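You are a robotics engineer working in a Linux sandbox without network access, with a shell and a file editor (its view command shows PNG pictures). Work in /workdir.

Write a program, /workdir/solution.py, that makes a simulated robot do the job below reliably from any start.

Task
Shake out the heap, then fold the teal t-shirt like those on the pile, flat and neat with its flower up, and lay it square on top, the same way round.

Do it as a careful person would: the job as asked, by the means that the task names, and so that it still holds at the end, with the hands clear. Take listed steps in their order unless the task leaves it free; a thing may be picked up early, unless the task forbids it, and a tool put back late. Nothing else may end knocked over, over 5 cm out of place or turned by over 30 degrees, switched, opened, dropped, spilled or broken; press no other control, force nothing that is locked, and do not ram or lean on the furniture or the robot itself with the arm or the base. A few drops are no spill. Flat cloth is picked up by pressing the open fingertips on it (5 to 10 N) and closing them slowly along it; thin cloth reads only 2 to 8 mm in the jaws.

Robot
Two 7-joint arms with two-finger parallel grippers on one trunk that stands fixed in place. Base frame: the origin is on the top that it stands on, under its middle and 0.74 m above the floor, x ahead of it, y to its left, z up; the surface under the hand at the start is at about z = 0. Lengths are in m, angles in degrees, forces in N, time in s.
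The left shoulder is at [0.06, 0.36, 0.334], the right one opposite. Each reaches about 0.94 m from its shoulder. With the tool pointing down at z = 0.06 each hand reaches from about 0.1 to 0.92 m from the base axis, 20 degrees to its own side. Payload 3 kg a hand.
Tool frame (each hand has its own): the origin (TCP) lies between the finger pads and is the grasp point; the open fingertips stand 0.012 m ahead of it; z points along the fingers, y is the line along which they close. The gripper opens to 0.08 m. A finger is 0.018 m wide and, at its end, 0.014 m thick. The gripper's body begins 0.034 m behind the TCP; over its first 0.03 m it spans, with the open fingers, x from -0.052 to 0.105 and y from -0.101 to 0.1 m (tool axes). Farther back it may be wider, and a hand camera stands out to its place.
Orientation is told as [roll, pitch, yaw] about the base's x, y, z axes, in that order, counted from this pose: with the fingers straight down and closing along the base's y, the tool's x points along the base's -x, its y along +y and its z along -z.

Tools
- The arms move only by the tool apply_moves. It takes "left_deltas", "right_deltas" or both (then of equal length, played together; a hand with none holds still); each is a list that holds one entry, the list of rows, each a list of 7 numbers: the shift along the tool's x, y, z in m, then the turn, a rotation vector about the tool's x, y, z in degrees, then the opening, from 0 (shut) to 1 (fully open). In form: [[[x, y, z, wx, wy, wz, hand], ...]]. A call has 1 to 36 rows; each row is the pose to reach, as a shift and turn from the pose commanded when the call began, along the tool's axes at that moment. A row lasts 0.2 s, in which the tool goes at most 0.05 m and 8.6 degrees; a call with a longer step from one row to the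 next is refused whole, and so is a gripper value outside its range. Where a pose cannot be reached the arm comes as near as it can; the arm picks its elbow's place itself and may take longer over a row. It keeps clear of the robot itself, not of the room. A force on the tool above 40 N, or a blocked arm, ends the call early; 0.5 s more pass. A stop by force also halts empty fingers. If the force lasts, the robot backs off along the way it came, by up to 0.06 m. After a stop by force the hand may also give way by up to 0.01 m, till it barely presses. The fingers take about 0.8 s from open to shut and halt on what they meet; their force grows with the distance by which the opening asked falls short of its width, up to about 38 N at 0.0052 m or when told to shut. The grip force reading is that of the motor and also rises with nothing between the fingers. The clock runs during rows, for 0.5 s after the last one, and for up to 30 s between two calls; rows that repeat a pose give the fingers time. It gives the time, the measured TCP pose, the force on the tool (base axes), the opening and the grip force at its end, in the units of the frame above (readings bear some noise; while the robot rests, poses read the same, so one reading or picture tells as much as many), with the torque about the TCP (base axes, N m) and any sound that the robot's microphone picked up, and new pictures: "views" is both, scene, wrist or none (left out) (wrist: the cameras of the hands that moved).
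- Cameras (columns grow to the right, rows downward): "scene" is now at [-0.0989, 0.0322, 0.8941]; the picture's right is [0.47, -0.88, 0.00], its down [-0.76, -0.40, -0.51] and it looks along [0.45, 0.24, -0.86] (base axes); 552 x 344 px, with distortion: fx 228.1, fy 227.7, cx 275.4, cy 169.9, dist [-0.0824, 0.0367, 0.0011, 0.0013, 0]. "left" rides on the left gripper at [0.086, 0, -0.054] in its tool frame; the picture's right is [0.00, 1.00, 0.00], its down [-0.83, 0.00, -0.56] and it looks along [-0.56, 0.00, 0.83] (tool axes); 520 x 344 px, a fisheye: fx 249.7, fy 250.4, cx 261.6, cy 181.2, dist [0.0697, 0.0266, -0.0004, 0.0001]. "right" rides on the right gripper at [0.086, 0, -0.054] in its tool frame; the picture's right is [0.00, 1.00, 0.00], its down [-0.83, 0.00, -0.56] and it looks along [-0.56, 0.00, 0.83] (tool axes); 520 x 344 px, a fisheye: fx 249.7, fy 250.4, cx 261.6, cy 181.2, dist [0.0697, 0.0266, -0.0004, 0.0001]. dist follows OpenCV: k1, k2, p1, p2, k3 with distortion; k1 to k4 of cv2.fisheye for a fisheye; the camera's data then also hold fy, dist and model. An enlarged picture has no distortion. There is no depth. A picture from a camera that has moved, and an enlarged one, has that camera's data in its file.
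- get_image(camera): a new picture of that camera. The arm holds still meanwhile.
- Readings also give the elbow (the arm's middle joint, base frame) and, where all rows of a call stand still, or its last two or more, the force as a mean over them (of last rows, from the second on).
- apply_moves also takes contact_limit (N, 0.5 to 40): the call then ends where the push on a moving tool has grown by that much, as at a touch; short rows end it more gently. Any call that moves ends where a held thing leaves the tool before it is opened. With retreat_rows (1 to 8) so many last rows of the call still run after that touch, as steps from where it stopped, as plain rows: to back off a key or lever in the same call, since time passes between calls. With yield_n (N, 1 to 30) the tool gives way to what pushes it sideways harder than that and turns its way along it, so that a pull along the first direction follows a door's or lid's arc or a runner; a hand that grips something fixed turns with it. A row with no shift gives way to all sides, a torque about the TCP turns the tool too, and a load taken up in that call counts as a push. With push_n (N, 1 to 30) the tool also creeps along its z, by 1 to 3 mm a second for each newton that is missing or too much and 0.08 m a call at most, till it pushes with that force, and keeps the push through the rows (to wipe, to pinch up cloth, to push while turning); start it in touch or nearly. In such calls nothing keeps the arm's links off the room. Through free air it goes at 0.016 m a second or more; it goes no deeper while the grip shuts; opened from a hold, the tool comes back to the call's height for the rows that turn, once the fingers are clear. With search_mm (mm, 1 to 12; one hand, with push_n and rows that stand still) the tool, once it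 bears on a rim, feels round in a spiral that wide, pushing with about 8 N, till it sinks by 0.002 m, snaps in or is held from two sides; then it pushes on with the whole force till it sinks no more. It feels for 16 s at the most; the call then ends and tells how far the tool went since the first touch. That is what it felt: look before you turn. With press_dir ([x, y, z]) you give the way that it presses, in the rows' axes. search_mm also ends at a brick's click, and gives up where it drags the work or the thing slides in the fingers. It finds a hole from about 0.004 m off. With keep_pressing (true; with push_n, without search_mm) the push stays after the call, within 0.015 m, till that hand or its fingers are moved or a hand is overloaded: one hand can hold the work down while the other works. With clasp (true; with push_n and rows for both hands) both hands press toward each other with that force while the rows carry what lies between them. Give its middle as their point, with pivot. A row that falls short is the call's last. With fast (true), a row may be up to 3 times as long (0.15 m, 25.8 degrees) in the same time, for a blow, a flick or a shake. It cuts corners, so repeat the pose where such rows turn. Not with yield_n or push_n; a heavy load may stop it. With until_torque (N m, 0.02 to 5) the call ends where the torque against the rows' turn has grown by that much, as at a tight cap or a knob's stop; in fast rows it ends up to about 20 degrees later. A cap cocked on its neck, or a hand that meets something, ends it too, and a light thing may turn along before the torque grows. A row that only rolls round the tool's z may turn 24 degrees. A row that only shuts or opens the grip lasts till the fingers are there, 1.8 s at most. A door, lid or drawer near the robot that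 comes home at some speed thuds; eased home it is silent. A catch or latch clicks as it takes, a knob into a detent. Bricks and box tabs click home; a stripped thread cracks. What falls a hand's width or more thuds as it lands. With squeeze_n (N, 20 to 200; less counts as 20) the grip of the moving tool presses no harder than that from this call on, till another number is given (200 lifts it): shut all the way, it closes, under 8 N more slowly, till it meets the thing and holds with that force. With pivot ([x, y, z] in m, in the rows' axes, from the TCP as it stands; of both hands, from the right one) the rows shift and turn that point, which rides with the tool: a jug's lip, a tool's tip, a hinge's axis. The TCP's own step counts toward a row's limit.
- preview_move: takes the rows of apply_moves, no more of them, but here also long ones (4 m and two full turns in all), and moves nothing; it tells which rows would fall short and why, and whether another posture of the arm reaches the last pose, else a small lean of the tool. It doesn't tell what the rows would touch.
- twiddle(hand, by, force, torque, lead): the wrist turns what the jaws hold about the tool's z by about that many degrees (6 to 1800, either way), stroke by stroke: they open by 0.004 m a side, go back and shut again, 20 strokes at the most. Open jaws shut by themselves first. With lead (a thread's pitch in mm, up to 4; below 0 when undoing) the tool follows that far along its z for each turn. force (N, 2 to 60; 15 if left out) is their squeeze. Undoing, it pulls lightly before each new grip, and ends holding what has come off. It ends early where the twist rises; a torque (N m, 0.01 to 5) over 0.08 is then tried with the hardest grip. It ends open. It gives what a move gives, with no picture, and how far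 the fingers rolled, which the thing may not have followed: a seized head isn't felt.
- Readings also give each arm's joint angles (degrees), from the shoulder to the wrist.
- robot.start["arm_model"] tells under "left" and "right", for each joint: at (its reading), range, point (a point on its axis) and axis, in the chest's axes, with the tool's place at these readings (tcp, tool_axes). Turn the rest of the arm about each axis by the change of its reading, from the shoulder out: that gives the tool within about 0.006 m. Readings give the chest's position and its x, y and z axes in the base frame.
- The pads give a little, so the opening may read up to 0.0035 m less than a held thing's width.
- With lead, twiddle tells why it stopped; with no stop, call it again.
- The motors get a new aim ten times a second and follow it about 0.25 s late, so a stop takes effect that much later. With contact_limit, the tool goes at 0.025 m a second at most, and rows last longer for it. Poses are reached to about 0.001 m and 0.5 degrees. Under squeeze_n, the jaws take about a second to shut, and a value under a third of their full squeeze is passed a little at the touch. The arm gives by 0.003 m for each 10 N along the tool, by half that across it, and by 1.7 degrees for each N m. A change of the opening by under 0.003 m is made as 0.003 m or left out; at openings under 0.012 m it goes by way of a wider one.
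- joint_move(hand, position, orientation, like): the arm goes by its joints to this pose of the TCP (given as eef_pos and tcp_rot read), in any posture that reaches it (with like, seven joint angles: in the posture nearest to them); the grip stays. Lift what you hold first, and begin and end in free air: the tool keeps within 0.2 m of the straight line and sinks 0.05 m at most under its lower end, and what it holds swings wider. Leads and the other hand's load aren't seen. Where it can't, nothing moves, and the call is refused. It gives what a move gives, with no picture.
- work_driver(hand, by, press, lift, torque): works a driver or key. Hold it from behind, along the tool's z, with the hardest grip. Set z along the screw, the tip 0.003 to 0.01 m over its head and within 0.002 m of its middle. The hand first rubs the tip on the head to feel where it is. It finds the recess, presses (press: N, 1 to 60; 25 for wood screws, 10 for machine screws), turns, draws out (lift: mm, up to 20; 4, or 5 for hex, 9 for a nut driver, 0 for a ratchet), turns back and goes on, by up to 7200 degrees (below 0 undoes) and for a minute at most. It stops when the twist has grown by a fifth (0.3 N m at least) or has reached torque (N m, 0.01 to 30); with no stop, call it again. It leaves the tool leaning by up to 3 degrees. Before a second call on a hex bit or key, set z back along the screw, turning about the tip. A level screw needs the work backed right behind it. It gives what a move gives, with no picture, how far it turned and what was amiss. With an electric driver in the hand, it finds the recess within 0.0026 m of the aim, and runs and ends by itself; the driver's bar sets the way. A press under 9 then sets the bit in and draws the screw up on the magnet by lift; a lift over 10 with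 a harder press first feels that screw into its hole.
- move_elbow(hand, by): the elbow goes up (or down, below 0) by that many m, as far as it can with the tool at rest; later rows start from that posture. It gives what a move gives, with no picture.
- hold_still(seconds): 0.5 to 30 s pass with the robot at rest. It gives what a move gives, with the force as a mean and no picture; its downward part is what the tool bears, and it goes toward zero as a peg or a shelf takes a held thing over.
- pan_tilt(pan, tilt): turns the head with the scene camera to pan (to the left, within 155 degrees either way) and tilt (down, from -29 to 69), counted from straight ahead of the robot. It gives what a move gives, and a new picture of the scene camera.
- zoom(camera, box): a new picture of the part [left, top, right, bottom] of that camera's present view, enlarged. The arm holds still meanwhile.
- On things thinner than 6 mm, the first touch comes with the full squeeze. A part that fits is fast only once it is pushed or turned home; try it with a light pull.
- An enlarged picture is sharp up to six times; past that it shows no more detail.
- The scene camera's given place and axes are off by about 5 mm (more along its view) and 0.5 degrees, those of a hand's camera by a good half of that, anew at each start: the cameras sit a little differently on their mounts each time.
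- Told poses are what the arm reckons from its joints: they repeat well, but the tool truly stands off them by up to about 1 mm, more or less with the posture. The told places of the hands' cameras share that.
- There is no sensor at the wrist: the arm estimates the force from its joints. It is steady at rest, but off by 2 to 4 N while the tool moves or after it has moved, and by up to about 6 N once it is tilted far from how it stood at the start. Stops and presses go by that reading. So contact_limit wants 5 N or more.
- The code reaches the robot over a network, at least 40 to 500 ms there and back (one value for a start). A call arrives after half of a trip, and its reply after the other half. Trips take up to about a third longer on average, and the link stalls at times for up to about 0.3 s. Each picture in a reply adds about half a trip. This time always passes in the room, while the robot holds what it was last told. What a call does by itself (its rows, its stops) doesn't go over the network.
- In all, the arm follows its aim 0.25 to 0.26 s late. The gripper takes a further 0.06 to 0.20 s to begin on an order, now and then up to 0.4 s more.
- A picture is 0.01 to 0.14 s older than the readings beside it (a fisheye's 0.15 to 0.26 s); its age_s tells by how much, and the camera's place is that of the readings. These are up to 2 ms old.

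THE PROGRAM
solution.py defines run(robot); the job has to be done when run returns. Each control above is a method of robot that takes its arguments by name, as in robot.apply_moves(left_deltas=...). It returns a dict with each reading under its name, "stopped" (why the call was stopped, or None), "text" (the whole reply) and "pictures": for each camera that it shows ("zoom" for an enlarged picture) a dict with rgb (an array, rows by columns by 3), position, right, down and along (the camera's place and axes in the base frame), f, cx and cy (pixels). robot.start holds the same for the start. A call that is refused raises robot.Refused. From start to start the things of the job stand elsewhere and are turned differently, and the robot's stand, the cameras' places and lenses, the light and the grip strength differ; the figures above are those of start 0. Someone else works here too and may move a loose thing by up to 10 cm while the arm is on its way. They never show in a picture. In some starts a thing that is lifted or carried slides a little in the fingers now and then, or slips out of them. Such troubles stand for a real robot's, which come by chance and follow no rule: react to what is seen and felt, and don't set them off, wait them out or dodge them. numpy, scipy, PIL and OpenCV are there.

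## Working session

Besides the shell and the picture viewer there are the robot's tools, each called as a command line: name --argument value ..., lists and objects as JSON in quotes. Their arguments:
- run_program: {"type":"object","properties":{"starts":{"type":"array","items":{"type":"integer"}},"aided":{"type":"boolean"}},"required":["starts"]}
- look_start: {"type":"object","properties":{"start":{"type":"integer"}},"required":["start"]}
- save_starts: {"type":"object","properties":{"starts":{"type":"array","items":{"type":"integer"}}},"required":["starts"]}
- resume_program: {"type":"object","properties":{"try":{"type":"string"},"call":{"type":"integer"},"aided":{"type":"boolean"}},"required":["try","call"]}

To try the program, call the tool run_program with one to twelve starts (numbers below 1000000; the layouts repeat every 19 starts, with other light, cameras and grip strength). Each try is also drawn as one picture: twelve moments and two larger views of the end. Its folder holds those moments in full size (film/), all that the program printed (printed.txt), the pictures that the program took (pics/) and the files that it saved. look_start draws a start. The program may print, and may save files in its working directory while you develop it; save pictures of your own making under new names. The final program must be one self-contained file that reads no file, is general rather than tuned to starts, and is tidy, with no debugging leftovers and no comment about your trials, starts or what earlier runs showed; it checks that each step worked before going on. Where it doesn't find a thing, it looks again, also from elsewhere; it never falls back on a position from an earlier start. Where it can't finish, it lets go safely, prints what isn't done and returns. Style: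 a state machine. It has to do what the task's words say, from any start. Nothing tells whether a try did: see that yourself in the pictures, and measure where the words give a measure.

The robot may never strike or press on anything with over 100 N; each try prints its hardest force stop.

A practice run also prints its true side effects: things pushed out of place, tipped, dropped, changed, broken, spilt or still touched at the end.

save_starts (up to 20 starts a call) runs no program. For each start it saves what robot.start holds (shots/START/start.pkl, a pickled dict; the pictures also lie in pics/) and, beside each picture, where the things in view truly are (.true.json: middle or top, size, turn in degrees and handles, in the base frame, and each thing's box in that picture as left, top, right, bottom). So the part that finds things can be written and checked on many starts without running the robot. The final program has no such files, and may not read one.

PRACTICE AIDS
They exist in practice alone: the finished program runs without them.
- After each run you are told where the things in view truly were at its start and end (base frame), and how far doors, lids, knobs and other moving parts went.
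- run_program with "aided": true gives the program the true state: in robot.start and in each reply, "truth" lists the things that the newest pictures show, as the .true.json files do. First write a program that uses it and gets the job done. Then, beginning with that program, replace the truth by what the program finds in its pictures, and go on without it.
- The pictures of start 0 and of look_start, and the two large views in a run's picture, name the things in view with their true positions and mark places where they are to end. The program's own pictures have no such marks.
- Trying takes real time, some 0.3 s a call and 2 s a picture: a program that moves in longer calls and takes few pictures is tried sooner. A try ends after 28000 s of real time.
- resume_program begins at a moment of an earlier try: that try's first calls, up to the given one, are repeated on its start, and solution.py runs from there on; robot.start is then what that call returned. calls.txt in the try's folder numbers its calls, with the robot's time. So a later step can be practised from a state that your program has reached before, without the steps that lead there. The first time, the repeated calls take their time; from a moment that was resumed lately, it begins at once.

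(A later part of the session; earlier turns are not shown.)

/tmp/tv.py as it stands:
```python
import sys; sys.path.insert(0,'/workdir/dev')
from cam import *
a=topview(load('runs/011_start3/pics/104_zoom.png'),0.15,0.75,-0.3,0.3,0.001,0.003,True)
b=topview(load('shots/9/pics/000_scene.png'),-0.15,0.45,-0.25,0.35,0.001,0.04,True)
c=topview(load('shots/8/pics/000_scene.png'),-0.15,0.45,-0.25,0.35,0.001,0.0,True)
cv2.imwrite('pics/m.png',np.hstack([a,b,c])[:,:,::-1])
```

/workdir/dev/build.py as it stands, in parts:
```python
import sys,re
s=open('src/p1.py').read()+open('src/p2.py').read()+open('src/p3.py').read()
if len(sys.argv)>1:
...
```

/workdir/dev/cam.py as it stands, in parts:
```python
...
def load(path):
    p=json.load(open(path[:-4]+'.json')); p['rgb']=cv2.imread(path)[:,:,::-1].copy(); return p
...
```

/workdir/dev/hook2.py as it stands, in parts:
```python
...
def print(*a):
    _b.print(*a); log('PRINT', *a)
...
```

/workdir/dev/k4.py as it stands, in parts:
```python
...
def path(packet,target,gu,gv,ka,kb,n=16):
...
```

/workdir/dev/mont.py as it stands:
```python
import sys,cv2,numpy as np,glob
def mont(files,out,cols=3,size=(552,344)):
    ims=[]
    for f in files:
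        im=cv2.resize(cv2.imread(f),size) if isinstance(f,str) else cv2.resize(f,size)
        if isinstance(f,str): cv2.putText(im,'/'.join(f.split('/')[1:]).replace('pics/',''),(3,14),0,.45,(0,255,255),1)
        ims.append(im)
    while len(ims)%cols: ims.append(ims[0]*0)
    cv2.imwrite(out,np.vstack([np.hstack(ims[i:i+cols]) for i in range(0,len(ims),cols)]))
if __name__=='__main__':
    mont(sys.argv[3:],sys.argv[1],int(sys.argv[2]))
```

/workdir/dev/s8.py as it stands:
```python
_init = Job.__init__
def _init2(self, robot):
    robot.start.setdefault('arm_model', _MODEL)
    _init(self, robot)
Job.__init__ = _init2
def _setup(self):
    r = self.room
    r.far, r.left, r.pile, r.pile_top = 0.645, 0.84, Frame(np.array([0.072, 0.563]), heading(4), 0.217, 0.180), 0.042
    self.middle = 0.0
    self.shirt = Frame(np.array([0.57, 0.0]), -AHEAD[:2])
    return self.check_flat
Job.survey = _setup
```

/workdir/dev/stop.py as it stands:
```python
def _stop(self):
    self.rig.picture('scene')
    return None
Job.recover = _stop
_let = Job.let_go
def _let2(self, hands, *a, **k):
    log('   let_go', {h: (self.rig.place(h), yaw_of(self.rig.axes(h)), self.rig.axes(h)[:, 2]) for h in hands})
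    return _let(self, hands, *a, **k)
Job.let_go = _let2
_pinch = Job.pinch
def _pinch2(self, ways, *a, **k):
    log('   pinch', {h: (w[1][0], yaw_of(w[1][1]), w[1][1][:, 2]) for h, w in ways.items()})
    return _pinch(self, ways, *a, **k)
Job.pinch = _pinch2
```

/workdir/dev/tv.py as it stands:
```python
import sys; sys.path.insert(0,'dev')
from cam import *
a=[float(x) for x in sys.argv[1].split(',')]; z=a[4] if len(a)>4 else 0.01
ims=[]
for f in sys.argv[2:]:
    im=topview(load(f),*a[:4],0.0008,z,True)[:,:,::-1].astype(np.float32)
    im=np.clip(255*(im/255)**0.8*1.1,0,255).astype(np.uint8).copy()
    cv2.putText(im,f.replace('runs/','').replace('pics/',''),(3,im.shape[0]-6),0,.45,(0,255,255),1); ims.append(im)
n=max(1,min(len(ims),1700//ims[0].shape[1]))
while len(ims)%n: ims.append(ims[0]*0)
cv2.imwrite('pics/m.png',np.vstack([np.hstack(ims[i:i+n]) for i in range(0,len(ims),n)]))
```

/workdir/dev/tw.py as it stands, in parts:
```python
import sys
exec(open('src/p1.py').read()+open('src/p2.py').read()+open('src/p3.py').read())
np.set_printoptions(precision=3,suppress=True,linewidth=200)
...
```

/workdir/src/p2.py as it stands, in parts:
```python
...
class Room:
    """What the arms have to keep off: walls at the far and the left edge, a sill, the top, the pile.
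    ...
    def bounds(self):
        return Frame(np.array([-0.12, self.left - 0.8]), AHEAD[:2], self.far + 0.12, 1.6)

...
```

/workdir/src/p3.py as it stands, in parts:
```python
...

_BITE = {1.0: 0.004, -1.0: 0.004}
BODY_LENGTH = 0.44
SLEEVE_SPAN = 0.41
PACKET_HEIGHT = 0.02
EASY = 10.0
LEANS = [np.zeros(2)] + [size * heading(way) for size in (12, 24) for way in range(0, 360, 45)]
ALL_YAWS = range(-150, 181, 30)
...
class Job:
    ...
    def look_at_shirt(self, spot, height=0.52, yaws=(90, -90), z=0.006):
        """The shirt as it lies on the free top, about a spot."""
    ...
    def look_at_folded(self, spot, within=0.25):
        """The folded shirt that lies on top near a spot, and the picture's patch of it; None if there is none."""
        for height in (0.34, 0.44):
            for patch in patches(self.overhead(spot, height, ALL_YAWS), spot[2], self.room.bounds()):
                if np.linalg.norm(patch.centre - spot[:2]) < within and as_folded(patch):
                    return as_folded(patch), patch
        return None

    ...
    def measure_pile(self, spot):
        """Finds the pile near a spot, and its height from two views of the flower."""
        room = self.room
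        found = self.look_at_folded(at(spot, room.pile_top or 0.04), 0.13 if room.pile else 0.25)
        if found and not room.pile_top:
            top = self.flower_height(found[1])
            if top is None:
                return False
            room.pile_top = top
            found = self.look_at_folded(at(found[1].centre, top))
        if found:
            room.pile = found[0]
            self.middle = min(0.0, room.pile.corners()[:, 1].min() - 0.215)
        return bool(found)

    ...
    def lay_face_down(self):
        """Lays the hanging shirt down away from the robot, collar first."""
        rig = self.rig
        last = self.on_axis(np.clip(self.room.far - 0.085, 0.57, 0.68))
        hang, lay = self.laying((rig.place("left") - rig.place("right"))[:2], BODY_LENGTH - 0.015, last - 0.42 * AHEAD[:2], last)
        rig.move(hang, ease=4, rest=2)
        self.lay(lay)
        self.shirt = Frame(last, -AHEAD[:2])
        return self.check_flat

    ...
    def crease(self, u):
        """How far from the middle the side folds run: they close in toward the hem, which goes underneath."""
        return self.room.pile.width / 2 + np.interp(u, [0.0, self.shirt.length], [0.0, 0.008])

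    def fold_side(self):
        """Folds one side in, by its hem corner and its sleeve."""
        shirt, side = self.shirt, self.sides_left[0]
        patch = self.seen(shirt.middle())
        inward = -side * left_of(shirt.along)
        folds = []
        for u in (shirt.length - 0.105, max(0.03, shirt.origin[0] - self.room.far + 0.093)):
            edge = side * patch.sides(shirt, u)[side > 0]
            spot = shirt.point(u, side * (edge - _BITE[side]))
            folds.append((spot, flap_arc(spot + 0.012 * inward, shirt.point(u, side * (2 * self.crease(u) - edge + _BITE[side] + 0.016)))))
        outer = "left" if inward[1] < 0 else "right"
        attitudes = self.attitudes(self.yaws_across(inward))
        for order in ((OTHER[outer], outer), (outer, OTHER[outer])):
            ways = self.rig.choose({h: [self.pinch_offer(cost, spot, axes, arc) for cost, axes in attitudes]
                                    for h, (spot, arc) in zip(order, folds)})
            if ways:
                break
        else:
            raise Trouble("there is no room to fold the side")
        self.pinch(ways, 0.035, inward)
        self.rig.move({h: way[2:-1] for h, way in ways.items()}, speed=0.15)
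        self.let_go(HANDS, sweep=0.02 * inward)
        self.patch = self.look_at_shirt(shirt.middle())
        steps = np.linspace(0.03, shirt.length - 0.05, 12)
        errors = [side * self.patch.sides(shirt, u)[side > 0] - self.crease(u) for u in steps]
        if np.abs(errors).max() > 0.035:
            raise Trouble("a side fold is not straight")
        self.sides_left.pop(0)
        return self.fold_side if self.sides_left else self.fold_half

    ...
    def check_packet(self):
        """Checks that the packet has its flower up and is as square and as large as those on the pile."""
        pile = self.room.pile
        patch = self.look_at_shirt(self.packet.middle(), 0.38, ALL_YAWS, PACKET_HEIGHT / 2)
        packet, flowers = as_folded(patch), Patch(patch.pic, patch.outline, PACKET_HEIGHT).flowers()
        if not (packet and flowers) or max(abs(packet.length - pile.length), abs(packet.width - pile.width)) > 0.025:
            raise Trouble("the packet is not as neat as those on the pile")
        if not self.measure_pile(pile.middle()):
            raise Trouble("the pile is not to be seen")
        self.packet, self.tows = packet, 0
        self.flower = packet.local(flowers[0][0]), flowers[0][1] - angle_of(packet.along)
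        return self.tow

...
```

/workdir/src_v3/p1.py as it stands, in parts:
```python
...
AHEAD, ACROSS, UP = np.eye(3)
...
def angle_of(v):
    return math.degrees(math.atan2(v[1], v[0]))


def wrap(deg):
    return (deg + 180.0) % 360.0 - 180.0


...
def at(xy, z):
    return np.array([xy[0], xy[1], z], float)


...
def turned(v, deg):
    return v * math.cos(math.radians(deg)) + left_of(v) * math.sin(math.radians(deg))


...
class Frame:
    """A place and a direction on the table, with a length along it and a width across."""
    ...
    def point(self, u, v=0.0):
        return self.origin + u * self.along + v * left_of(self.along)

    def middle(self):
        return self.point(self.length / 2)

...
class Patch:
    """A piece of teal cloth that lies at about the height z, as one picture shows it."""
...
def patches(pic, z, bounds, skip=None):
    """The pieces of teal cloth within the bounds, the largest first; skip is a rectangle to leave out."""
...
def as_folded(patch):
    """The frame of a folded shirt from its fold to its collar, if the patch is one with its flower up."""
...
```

View /workdir/pics/m.png

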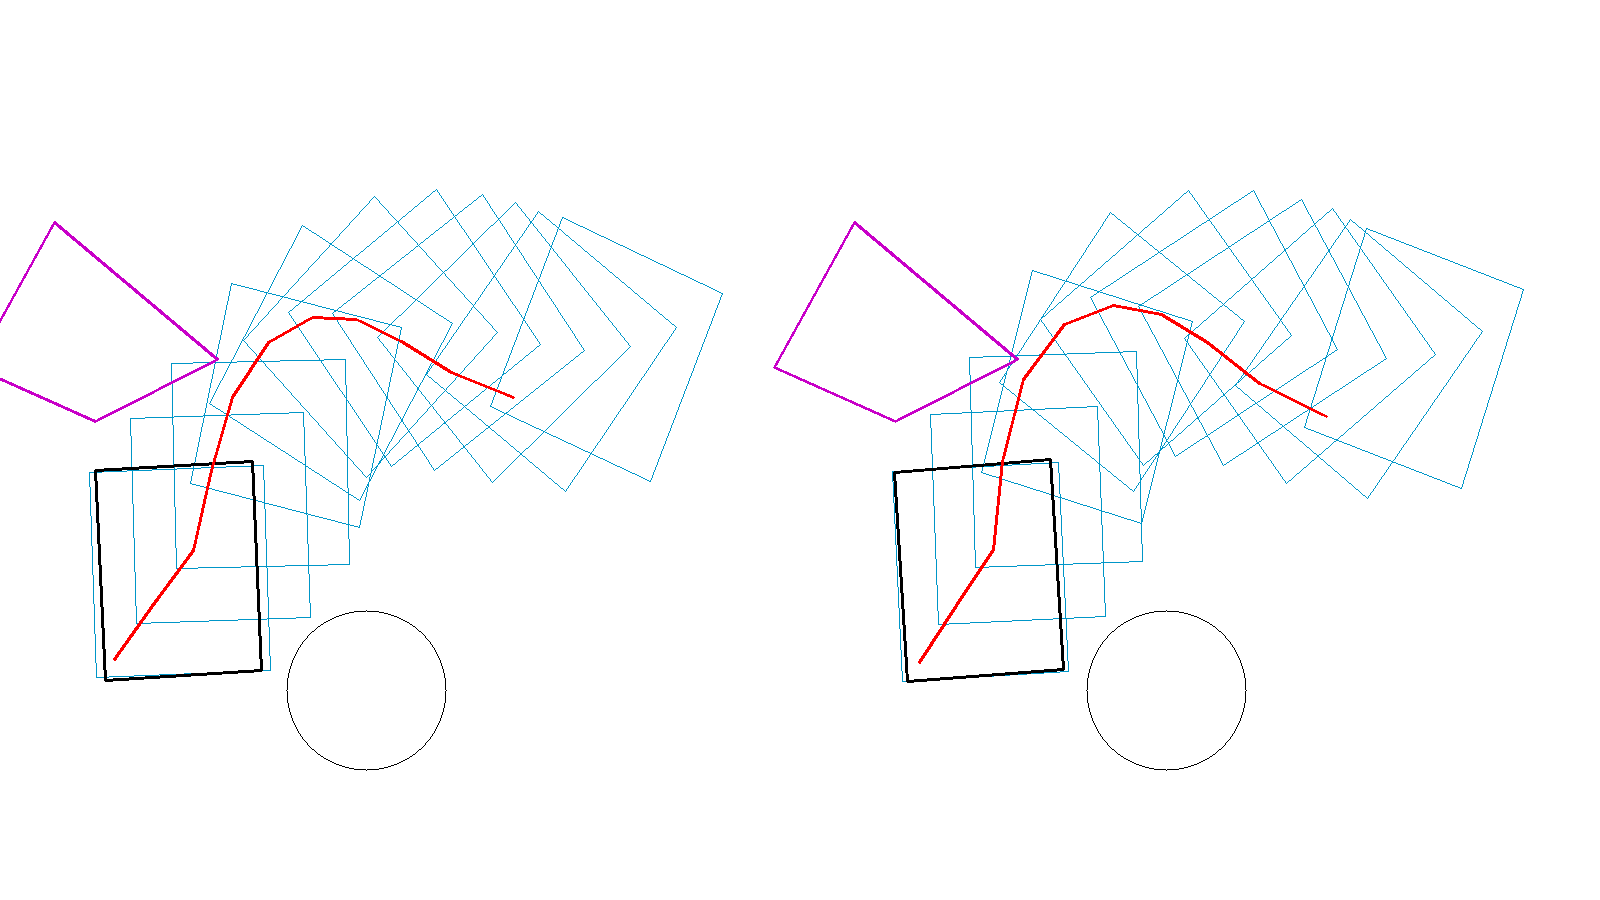

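resume_program --try "019_start8" --call 64 --aided true

```text
start 8: the program ran to its end; ended at 210 s after 36 calls; force stops 0; side effects: none; picture: runs/026_start8/film.png
truly, at the start (base frame, m): teal t-shirt middle [0.106, 0.091, 0.032], its own corners (two of the hem, then the upper outer ends) [[0.185, 0.095, 0.001], [0.113, 0.086, 0.001], [0.057, 0.189, 0.001], [0.161, 0.014, 0.001]], the middle of its top edge [0.022, 0.113, 0.005], 21% lying open; purple cloth middle [0.417, 0.684, 0.016], its own corners [[0.383, 0.796, 0.001], [0.329, 0.661, 0.013], [0.391, 0.526, 0.022], [0.528, 0.707, 0.001]], 37% lying open; folded teal t-shirt middle [0.181, 0.567, 0.031], turned -86.0 degrees; folded teal t-shirt middle [0.193, 0.573, 0.01], turned -89.0 degrees
truly, at the end (base frame, m): teal t-shirt middle [0.39, 0.009, 0.013], its own corners (two of the hem, then the upper outer ends) [[0.479, 0.026, 0.009], [0.48, -0.03, 0.012], [0.409, 0.01, 0.004], [0.42, 0.044, 0.009]], the middle of its top edge [0.493, -0.003, 0.005], 29% lying open; window handle middle [0.679, -0.093, 0.587], turned to 0.0 degrees (shut 0.0, open 90.0)
truly, parts that move: window handle turns from 0 (shut) to 90 (open) degrees: 0 at the start, 0 to 0 on the way, 0 at the end
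check_packet: the packet is not as neat as those on the pile
The shirt lies folded on the pile.
```

```bash
cd /workdir; sed -n '/STATE fold_half/,$p' runs/026_start8/log.txt | cut -c1-330; grep TRUE runs/026_start8/log.txt | head -3 | cut -c1-300; P=runs/026_start8/pics; python3 dev/tv.py 0.15,0.65,-0.15,0.17,0.015 $(ls $P/*_left.png | tail -3)
```

```text
STATE fold_half after call 24 wall 161
   pinch {'left': [[0.205, 0.093, 0.019], 58.895, [-0.313, -0.637, -0.704]], 'right': [[0.199, -0.057, 0.018], 103.895, [0.144, -0.231, -0.962]]}
#25 apply n=9 t=188.3 w=166 | l 0.227 0.139 0.067 F 1.6 1.4 -0.4 w 0.0451 q 17 4 19 169 91 43 4 | r 0.187 -0.041 0.085 F 0.1 -1.7 -0.2 w 0.0448 q 34 4 36 158 -30 32 -7
#26 apply n=3 t=189.6 w=170 | l 0.209 0.103 0.028 F 1.3 1.4 -0.8 w 0.0451 q 21 17 22 162 104 39 -6 | r 0.197 -0.055 0.028 F -0.9 -0.9 0.3 w 0.0448 q 36 17 26 155 -52 27 9
#27 apply n=12 t=192.6 w=189 | l 0.215 0.088 0.019 F -0.2 2.9 4.9 w 0.0027 q 22 20 22 159 105 38 -6 | r 0.209 -0.054 0.017 F -2.5 -1.2 8.0 w 0.0049 q 36 20 23 153 -56 27 10
#28 apply n=11 t=195.5 w=215 | l 0.239 0.092 0.248 F 0.9 0.2 -1.7 w 0.0027 q 20 -38 18 171 68 63 49 | r 0.235 -0.058 0.248 F 0.6 -0.5 -1.7 w 0.0049 q 38 -26 28 155 -2 57 -40
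#28 TRUE {"corners":[[0.212,-0.055,0.225],[0.488,-0.088,0.004],[0.485,0.083,0.005],[0.242,0.11,0.23]],"top_z":0.255,"own_corners":[[0.476,0.031,0.009],[0.474,-0.027,0.026],[0.304,-0.041,0.151],[0.295,0.067,0.169]],"lies_open":0.35,"neck":[0.212,0.001,0.235]}
#29 apply n=11 t=198.5 w=239 | l 0.434 0.089 0.039 F 1.3 -1.1 -0.7 w 0.0027 q 15 24 16 140 109 26 -30 | r 0.431 -0.061 0.038 F -0.1 0.2 1.9 w 0.0049 q 23 26 16 135 -48 31 -22
   let_go {'left': [[0.434, 0.089, 0.04], 53.485, [0.082, -0.637, -0.766]], 'right': [[0.431, -0.061, 0.04], 103.895, [0.144, -0.231, -0.962]]}
#30 apply n=1 t=199.8 w=249 | l 0.433 0.089 0.039 F 1.6 -0.2 -1.2 w 0.0275 q 16 24 16 140 109 26 -30 | r 0.431 -0.062 0.038 F -0.7 -0.2 0.4 w 0.0278 q 23 26 16 135 -48 31 -22
#31 apply n=4 t=201.3 w=258 | l 0.453 0.133 0.093 F 2.0 0.3 -0.8 w 0.0275 q 11 13 14 146 93 30 -17 | r 0.447 -0.045 0.105 F 0.7 -0.4 0.2 w 0.0278 q 20 18 21 134 -37 38 -32
#32 apply n=10 t=204.2 w=265 | l 0.418 0.340 0.359 F 1.3 0.8 0.3 w 0.0799 q -5 -36 7 148 4 67 -1 | r 0.421 -0.360 0.358 F -0.5 -0.5 -0.3 w 0.0799 q -5 -35 4 148 3 67 -2
STATE check_packet after call 32 wall 265
#33 apply n=7 t=206.4 w=268 | l 0.401 -0.037 0.297 F -0.3 1.0 1.8 w 0.0799 q 19 13 34 107 -9 84 -4
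#34 TRUE {"corners":[[0.288,-0.085,0.01],[0.487,-0.09,0.002],[0.493,0.104,0.01],[0.305,0.112,0.019]],"top_z":0.039,"own_corners":[[0.479,0.026,0.009],[0.48,-0.03,0.012],[0.409,0.01,0.004],[0.42,0.044,0.009]],"lies_open":0.29,"neck":[0.493,-0.003,0.005]}
#35 apply n=6 t=209.4 w=274 | l 0.419 0.338 0.359 F 0.5 1.0 0.6 w 0.0799 q -6 -36 8 148 5 67 -1
   as_folded ['Frame([0.292, 0.016] -4deg 0.220x0.207)', [0.358, 0.005], 43.182, 0.04]
PRINT check_packet: the packet is not as neat as those on the pile
#36 TRUE {"corners":[[0.288,-0.085,0.01],[0.487,-0.09,0.002],[0.493,0.104,0.01],[0.305,0.112,0.019]],"top_z":0.039,"own_corners":[[0.479,0.026,0.009],[0.48,-0.03,0.012],[0.409,0.01,0.004],[0.42,0.044,0.009]],"lies_open":0.29,"neck":[0.493,-0.003,0.005]}
PRINT The shirt lies folded on the pile.
#2 TRUE {"corners":[[0.228,0.197,0.013],[0.236,-0.187,0.014],[0.595,-0.133,0.002],[0.597,0.162,0.002]],"top_z":0.024,"own_corners":[[0.597,0.162,0.002],[0.595,-0.133,0.002],[0.254,-0.165,0.001],[0.272,0.165,0.001]],"lies_open":0.91,"neck":[0.174,0.015,0.002]}
#12 TRUE {"corners":[[0.227,0.19,0.01],[0.185,-0.073,0.012],[0.603,-0.077,0.005],[0.594,0.162,0.002]],"top_z":0.028,"own_corners":[[0.594,0.162,0.002],[0.587,-0.017,0.027],[0.242,-0.006,0.018],[0.273,0.164,0.001]],"lies_open":0.71,"neck":[0.175,0.008,0.003]}
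#23 TRUE {"corners":[[0.185,-0.075,0.009],[0.602,-0.076,0.004],[0.592,0.097,0.005],[0.194,0.107,0.01]],"top_z":0.031,"own_corners":[[0.587,0.046,0.009],[0.587,-0.018,0.028],[0.241,-0.031,0.017],[0.277,0.076,0.029]],"lies_open":0.54,"neck":[0.176,0.01,0.003]}
```

View /workdir/pics/m.png

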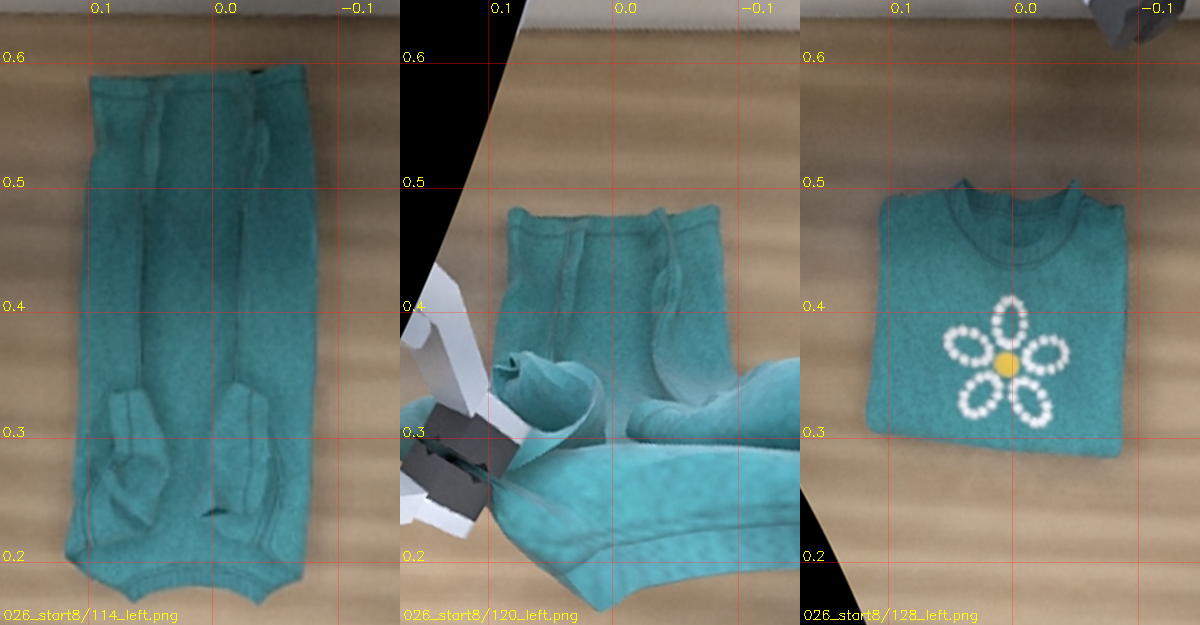

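```bash
cd /workdir; python3 - <<'E'
s=open('src/p3.py').read()
s=s.replace('''        found = self.look_at_folded(at(spot, room.pile_top or 0.04), 0.13 if room.pile else 0.25)''','''        found = self.look_at_folded(at(spot, (room.pile_top or 0.04) - ROUNDING), 0.13 if room.pile else 0.25)''')
s=s.replace("found = self.look_at_folded(at(found[1].centre, top))","found = self.look_at_folded(at(found[1].centre, top - ROUNDING))")
s=s.replace("PACKET_HEIGHT = 0.02\n","PACKET_HEIGHT = 0.02\nROUNDING = 0.009\n")
s=s.replace('''        patch = self.look_at_shirt(self.packet.middle(), 0.38, ALL_YAWS, PACKET_HEIGHT / 2)
        packet, flowers = as_folded(patch), Patch(patch.pic, patch.outline, PACKET_HEIGHT).flowers()''','''        patch = self.look_at_shirt(self.packet.middle(), 0.38, ALL_YAWS, PACKET_HEIGHT)
        packet, flowers = as_folded(patch), patch.flowers()''')
s=s.replace("return self.room.pile.width / 2 + np.interp(u, [0.0, self.shirt.length], [0.0, 0.008])","return self.room.pile.width / 2 + np.interp(u, [0.0, self.shirt.length], [-0.004, 0.002])")
s=s.replace("_BITE = {1.0: 0.004, -1.0: 0.004}\n","").replace("spot = shirt.point(u, side * (edge - _BITE[side]))","spot = shirt.point(u, side * (edge - 0.005))").replace("edge + _BITE[side] + 0.016","edge + 0.021")
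open('src/p3.py','w').write(s)
s=open('dev/s8.py').read()
open('dev/s8p.py','w').write(s.replace("return self.check_flat","self.packet = Frame(np.array([0.29, 0.01]), AHEAD[:2], 0.21)\n    return self.check_packet"))
E
tail -5 runs/026_start8/calls.txt; python3 dev/build.py dev/stop.py dev/model.py dev/s8p.py dev/w1.py
```

```text
96 204.2 s apply_moves
97 206.4 s apply_moves
98 206.5 s get_image
99 209.4 s apply_moves
100 209.6 s get_image
```

resume_program --try "026_start8" --call 99 --aided true

```text
start 8: the program ran to its end; ended at 258 s after 41 calls; force stops 0; side effects: none; picture: runs/027_start8/film.png
truly, at the start (base frame, m): teal t-shirt middle [0.106, 0.091, 0.032], its own corners (two of the hem, then the upper outer ends) [[0.185, 0.095, 0.001], [0.113, 0.086, 0.001], [0.057, 0.189, 0.001], [0.161, 0.014, 0.001]], the middle of its top edge [0.022, 0.113, 0.005], 21% lying open; purple cloth middle [0.417, 0.684, 0.016], its own corners [[0.383, 0.796, 0.001], [0.329, 0.661, 0.013], [0.391, 0.526, 0.022], [0.528, 0.707, 0.001]], 37% lying open; folded teal t-shirt middle [0.181, 0.567, 0.031], turned -86.0 degrees; folded teal t-shirt middle [0.193, 0.573, 0.01], turned -89.0 degrees
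truly, at the end (base frame, m): teal t-shirt middle [0.169, 0.562, 0.052], its own corners (two of the hem, then the upper outer ends) [[0.264, 0.583, 0.05], [0.271, 0.522, 0.051], [0.197, 0.561, 0.046], [0.2, 0.602, 0.051]], the middle of its top edge [0.271, 0.566, 0.054], 29% lying open; folded teal t-shirt middle [0.17, 0.576, 0.031], turned -88.0 degrees; folded teal t-shirt middle [0.191, 0.574, 0.01], turned -89.0 degrees; purple cloth middle [0.417, 0.684, 0.016], its own corners [[0.383, 0.796, 0.001], [0.329, 0.661, 0.014], [0.385, 0.54, 0.03], [0.528, 0.707, 0.001]], 37% lying open
truly, parts that move: window handle turns from 0 (shut) to 90 (open) degrees: 0 at the start, 0 to 0 on the way, 0 at the end
tow: there is no room to bring a hand home
The shirt lies folded on the pile.
```

```bash
cd /workdir; cat runs/027_start8/log.txt | sed -E 's/"own_corners".*"lies_open"//' | cut -c1-300; P=runs/027_start8/pics; python3 dev/mont.py pics/m.png 3 $(ls $P/*_right.png | tail -6)
```

```text
STATE check_packet after call 0 wall 256
#1 apply n=7 t=212.3 w=259 | l 0.424 -0.040 0.299 F 1.0 0.6 1.3 w 0.0799 q 18 16 34 103 -11 86 -4
#2 TRUE {"corners":[[0.288,-0.085,0.01],[0.487,-0.09,0.002],[0.493,0.104,0.01],[0.305,0.112,0.019]],"top_z":0.039,:0.29,"neck":[0.493,-0.003,0.005]}
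#3 apply n=7 t=214.8 w=263 | l 0.419 0.342 0.360 F 1.3 -0.7 -1.1 w 0.0799 q -7 -35 9 148 6 68 -2
   as_folded ['Frame([0.295, 0.016] -4deg 0.213x0.202)', [0.358, 0.006], 40.251, 0.038]
#4 apply n=6 t=216.7 w=265 | l 0.239 0.572 0.290 F -0.7 1.3 -0.5 w 0.0799 q -26 -37 -14 157 -21 79 -28
#5 TRUE {"corners":[[0.288,-0.085,0.01],[0.487,-0.09,0.002],[0.493,0.104,0.01],[0.305,0.112,0.019]],"top_z":0.039,:0.29,"neck":[0.493,-0.003,0.005]}
#6 apply n=5 t=218.9 w=268 | l 0.419 0.341 0.360 F 0.7 0.2 1.1 w 0.0799 q -6 -35 8 148 5 68 -2
   as_folded ['Frame([0.072, 0.564] 3deg 0.216x0.180)', [0.138, 0.566], 43.955, 0.035]
   as_folded ['Frame([0.072, 0.564] 3deg 0.216x0.180)', [0.138, 0.566], 43.955, 0.035]
STATE tow after call 6 wall 269
   pinch {'left': [[0.318, 0.096, 0.019], 21.273, [-0.192, -0.219, -0.957]]}
#7 apply n=6 t=221.6 w=272 | l 0.329 0.112 0.087 F 2.0 0.0 -0.4 w 0.0500 q 13 5 28 158 42 23 22
#8 apply n=3 t=222.9 w=275 | l 0.320 0.100 0.036 F 1.0 0.5 -0.5 w 0.0500 q 12 18 31 156 44 12 19
#9 apply n=12 t=225.9 w=295 | l 0.321 0.085 0.021 F 1.2 1.5 3.5 w 0.0062 q 15 22 30 154 44 9 20
TRACK [[0.318, 0.096, 0.028], [0.319, 0.184, 0.03], [0.355, 0.258, 0.03], [0.399, 0.313, 0.03], [0.429, 0.363, 0.03], [0.439, 0.415, 0.03], [0.42, 0.47, 0.03], [0.364, 0.516, 0.057], [0.283, 0.542, 0.082], [0.196, 0.557, 0.082], [0.142, 0.602, 0.082], [0.087, 0.646, 0.082]]
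#10 apply n=1 t=226.8 w=301 | l 0.317 0.095 0.026 F 1.2 -0.2 -0.6 w 0.0062 q 13 20 32 155 45 9 18
#11 TRUE {"corners":[[0.287,-0.083,0.012],[0.486,-0.091,0.003],[0.486,0.11,0.012],[0.303,0.095,0.007]],"top_z":0.037,:0.28,"neck":[0.492,0.001,0.006]}
#12 apply n=4 t=228.5 w=313 | l 0.318 0.184 0.029 F 1.9 1.0 -1.0 w 0.0059 q 8 14 22 160 29 20 6
#13 TRUE {"corners":[[0.238,0.021,0.012],[0.426,-0.046,0.003],[0.483,0.151,0.011],[0.303,0.188,0.01]],"top_z":0.035,:0.29,"neck":[0.459,0.044,0.007]}
#14 apply n=4 t=230.2 w=325 | l 0.354 0.258 0.029 F 1.3 0.1 -0.3 w 0.0059 q 4 14 12 158 11 27 -10
#15 TRUE {"corners":[[0.226,0.128,0.013],[0.382,0.004,0.003],[0.499,0.172,0.009],[0.341,0.265,0.009]],"top_z":0.035,:0.29,"neck":[0.442,0.079,0.007]}
#16 apply n=3 t=231.8 w=337 | l 0.398 0.313 0.029 F 1.6 1.2 0.0 w 0.0059 q 0 16 6 154 -0 27 -22
#17 TRUE {"corners":[[0.241,0.22,0.013],[0.359,0.06,0.003],[0.516,0.193,0.009],[0.388,0.322,0.009]],"top_z":0.035,:0.29,"neck":[0.437,0.117,0.007]}
#18 apply n=3 t=233.3 w=347 | l 0.427 0.363 0.029 F 1.1 -0.2 0.3 w 0.0059 q -3 18 3 149 -6 30 -31
#19 TRUE {"corners":[[0.261,0.287,0.013],[0.362,0.115,0.003],[0.533,0.231,0.008],[0.418,0.373,0.009]],"top_z":0.035,:0.29,"neck":[0.446,0.163,0.008]}
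#20 apply n=3 t=234.8 w=356 | l 0.437 0.416 0.029 F 1.5 -0.4 0.8 w 0.0059 q -7 19 -0 147 -8 30 -36
#21 TRUE {"corners":[[0.274,0.334,0.012],[0.379,0.165,0.003],[0.547,0.287,0.009],[0.428,0.426,0.009]],"top_z":0.035,:0.29,"neck":[0.462,0.216,0.008]}
#22 apply n=3 t=236.2 w=367 | l 0.418 0.470 0.029 F 1.8 1.5 0.2 w 0.0059 q -12 19 -4 148 -6 30 -38
#23 TRUE {"corners":[[0.272,0.361,0.012],[0.405,0.213,0.003],[0.549,0.363,0.009],[0.407,0.478,0.009]],"top_z":0.034,:0.29,"neck":[0.478,0.278,0.008]}
#24 apply n=4 t=237.9 w=378 | l 0.362 0.516 0.056 F 1.2 0.6 -0.4 w 0.0059 q -18 10 -8 155 -1 32 -35
OBSERVER [[0.436, 0.348, 0.338], [[0.815, -0.532, -0.23], [-0.473, -0.84, 0.265], [-0.334, -0.107, -0.936]]]
#25 apply n=14 t=241.9 w=402 | r 0.438 0.349 0.337 F -0.7 -0.9 0.1 w 0.0799 q 48 57 25 36 -1 82 -88
#26 TRUE {"corners":[[0.255,0.372,0.01],[0.427,0.272,0.002],[0.519,0.459,0.011],[0.35,0.521,0.036]],"top_z":0.059,:0.29,"neck":[0.477,0.355,0.008]}
#27 apply n=4 t=243.5 w=416 | l 0.281 0.541 0.081 F 2.8 0.1 -0.3 w 0.0057 q -24 2 -15 160 1 41 -29
#28 TRUE {"corners":[[0.232,0.376,0.018],[0.43,0.346,0.002],[0.442,0.555,0.017],[0.266,0.541,0.062]],"top_z":0.084,:0.27,"neck":[0.444,0.442,0.008]}
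#29 apply n=4 t=245.2 w=446 | l 0.194 0.556 0.081 F 2.1 -0.1 -0.4 w 0.0057 q -32 -1 -24 165 -1 45 -28
#30 TRUE {"corners":[[0.179,0.55,0.063],[0.196,0.385,0.012],[0.394,0.408,0.002],[0.34,0.606,0.018]],"top_z":0.084,:0.27,"neck":[0.375,0.505,0.009]}
#31 apply n=3 t=246.8 w=475 | l 0.139 0.601 0.082 F 1.2 0.2 -1.6 w 0.0057 q -39 -0 -31 164 -6 44 -38
#32 TRUE {"corners":[[0.126,0.594,0.062],[0.135,0.428,0.022],[0.331,0.439,0.013],[0.3,0.636,0.038]],"top_z":0.084,:0.26,"neck":[0.32,0.534,0.028]}
#33 apply n=3 t=248.3 w=503 | l 0.085 0.645 0.081 F 1.5 -0.1 0.3 w 0.0057 q -45 2 -37 161 -10 40 -47
#34 TRUE {"corners":[[0.072,0.639,0.061],[0.076,0.462,0.048],[0.276,0.465,0.032],[0.25,0.674,0.042]],"top_z":0.084,:0.28,"neck":[0.271,0.566,0.054]}
#35 apply n=3 t=250.2 w=530 | r 0.438 0.198 0.338 F -0.8 -0.3 0.3 w 0.0799 q 26 22 30 93 10 63 -100
   let_go {'left': [[0.087, 0.646, 0.082], 28.985, [-0.175, -0.352, -0.92]]}
#36 apply n=1 t=251.5 w=543 | l 0.085 0.645 0.081 F 1.5 -0.2 0.0 w 0.0348 q -45 2 -37 162 -10 39 -46
#37 apply n=3 t=252.8 w=553 | l 0.098 0.670 0.146 F 1.0 -0.1 -1.7 w 0.0348 q -45 -9 -36 156 -14 54 -42
#38 apply n=2 t=254.0 w=555 | l 0.098 0.670 0.146 F 0.8 -0.2 -1.7 w 0.0348 q -45 -9 -36 156 -14 54 -42
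#39 apply n=3 t=255.5 w=557 | l 0.226 0.650 0.193 F 0.5 1.4 -0.9 w 0.0348 q -35 -15 -25 154 -10 58 -31
#40 apply n=4 t=257.2 w=560 | l 0.322 0.495 0.276 F 1.9 0.3 0.0 w 0.0348 q -22 -38 -7 161 -2 65 -16
PRINT tow: there is no room to bring a hand home
#41 TRUE {"corners":[[0.072,0.652,0.06],[0.076,0.462,0.048],[0.276,0.464,0.032],[0.25,0.674,0.042]],"top_z":0.071,:0.29,"neck":[0.271,0.566,0.054]}
PRINT The shirt lies folded on the pile.
```

View /workdir/pics/m.png

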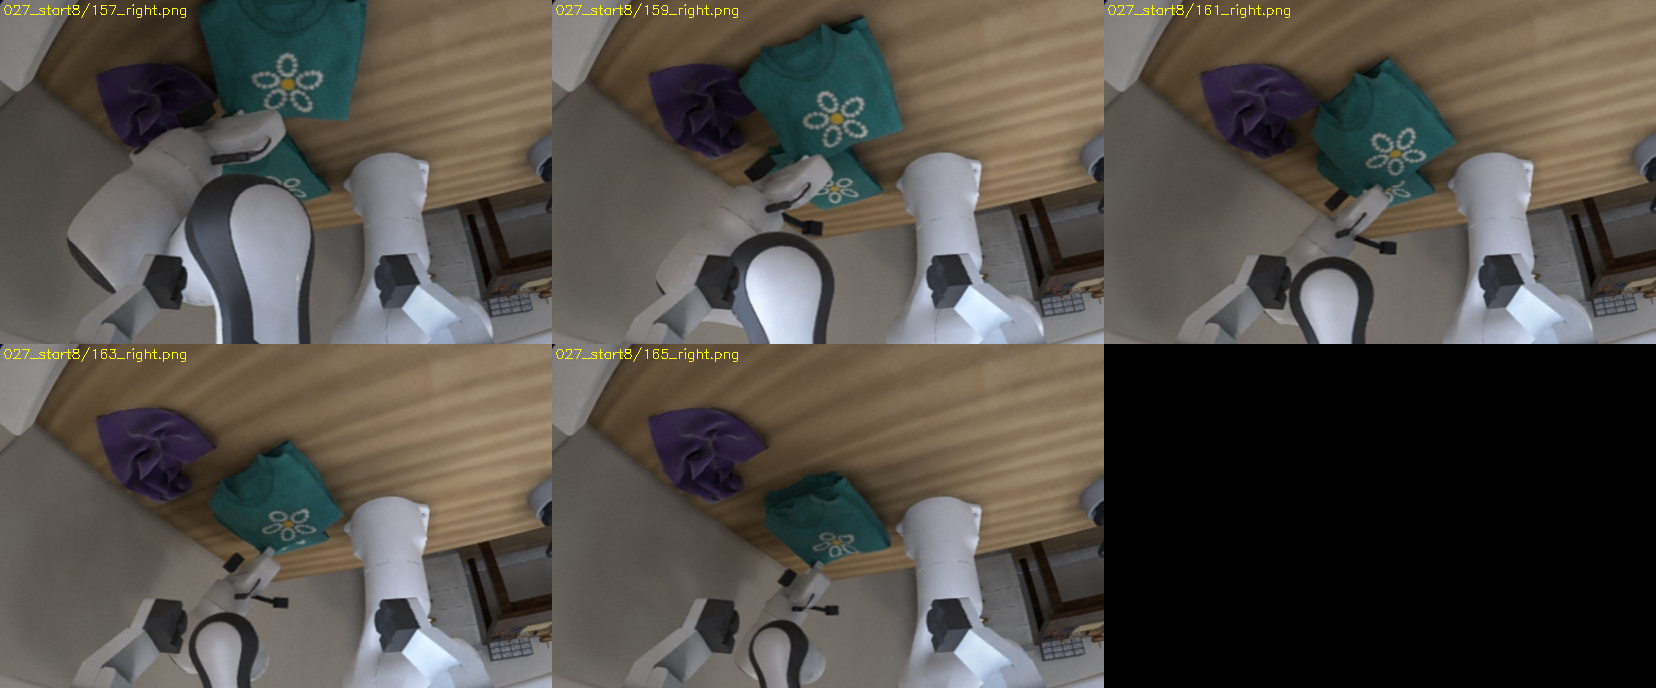

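```bash
cd /workdir; cat > dev/tw2.py <<'E'
import sys,glob,json
sys.path.insert(0,'dev')
from cam import load
exec(open('src/p1.py').read()+open('src/p2.py').read())
np.set_printoptions(precision=3,suppress=True,linewidth=200)
T={157:([[0.255,0.372],[0.427,0.272],[0.519,0.459],[0.35,0.521]],[0.362,0.516]),159:([[0.232,0.376],[0.43,0.346],[0.442,0.555],[0.266,0.541]],[0.281,0.541]),161:([[0.196,0.385],[0.394,0.408],[0.34,0.606],[0.179,0.55]],[0.194,0.556]),163:([[0.135,0.428],[0.331,0.439],[0.3,0.636],[0.126,0.594]],[0.139,0.601]),165:([[0.076,0.462],[0.276,0.465],[0.25,0.674],[0.072,0.639]],[0.085,0.645])}
C0=np.array([[0.288,-0.085],[0.487,-0.09],[0.493,0.104],[0.305,0.112]]); F0=np.array([0.358,0.006])
b=Room(0.645,0.84).bounds()
f=sorted(glob.glob('runs/027_start8/pics/*_left.png'))[0]; print(f,patches(load(f),0.02,b)[0].flowers())
for k,(C,g) in T.items():
    C=np.array(C); a=(C0-C0.mean(0))@[1,1j]; c=(C-C.mean(0))@[1,1j]; r=np.sum(c*a.conj()); sp=np.angle(r,deg=True)
    print(k,'true spin %.1f'%sp,'flower',C.mean(0)+turned(F0-C0.mean(0),sp))
    pic=load(f'runs/027_start8/pics/{k}_right.png')
    for z in (0.03,0.05,0.065):
        print('   ',z,[(m,round(s,1),round(wrap(angle_of(g-m)-angle_of([0.318-0.358,0.096-0.006])),1)) for p in patches(pic,z,b) for m,s in p.flowers()])
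E
python3 dev/tw2.py
```

```text
runs/027_start8/pics/132_left.png [(array([0.359, 0.006]), np.float64(-4.699672451574428))]
157 true spin -24.7 flower [0.354 0.417]
    0.03 []
    0.05 []
    0.065 []
159 true spin -2.2 flower [0.307 0.452]
    0.03 [(array([0.309, 0.459]), np.float64(-5.6), -4.9)]
    0.05 [(array([0.32 , 0.449]), np.float64(-5.7), -0.7)]
    0.065 [(array([0.329, 0.442]), np.float64(-6.4), 2.0)]
161 true spin 14.3 flower [0.244 0.474]
    0.03 [(array([0.234, 0.488]), np.float64(13.7), 6.7)]
    0.05 [(array([0.251, 0.477]), np.float64(14.3), 11.8)]
    0.065 [(array([0.264, 0.468]), np.float64(14.7), 14.6)]
163 true spin 9.8 flower [0.189 0.514]
    0.03 [(array([0.158, 0.538]), np.float64(7.5), -7.1)]
    0.05 [(array([0.178, 0.524]), np.float64(7.4), 3.0)]
    0.065 [(array([0.195, 0.513]), np.float64(7.6), 8.4)]
165 true spin 7.7 flower [0.134 0.551]
    0.03 []
    0.05 []
    0.065 []
```

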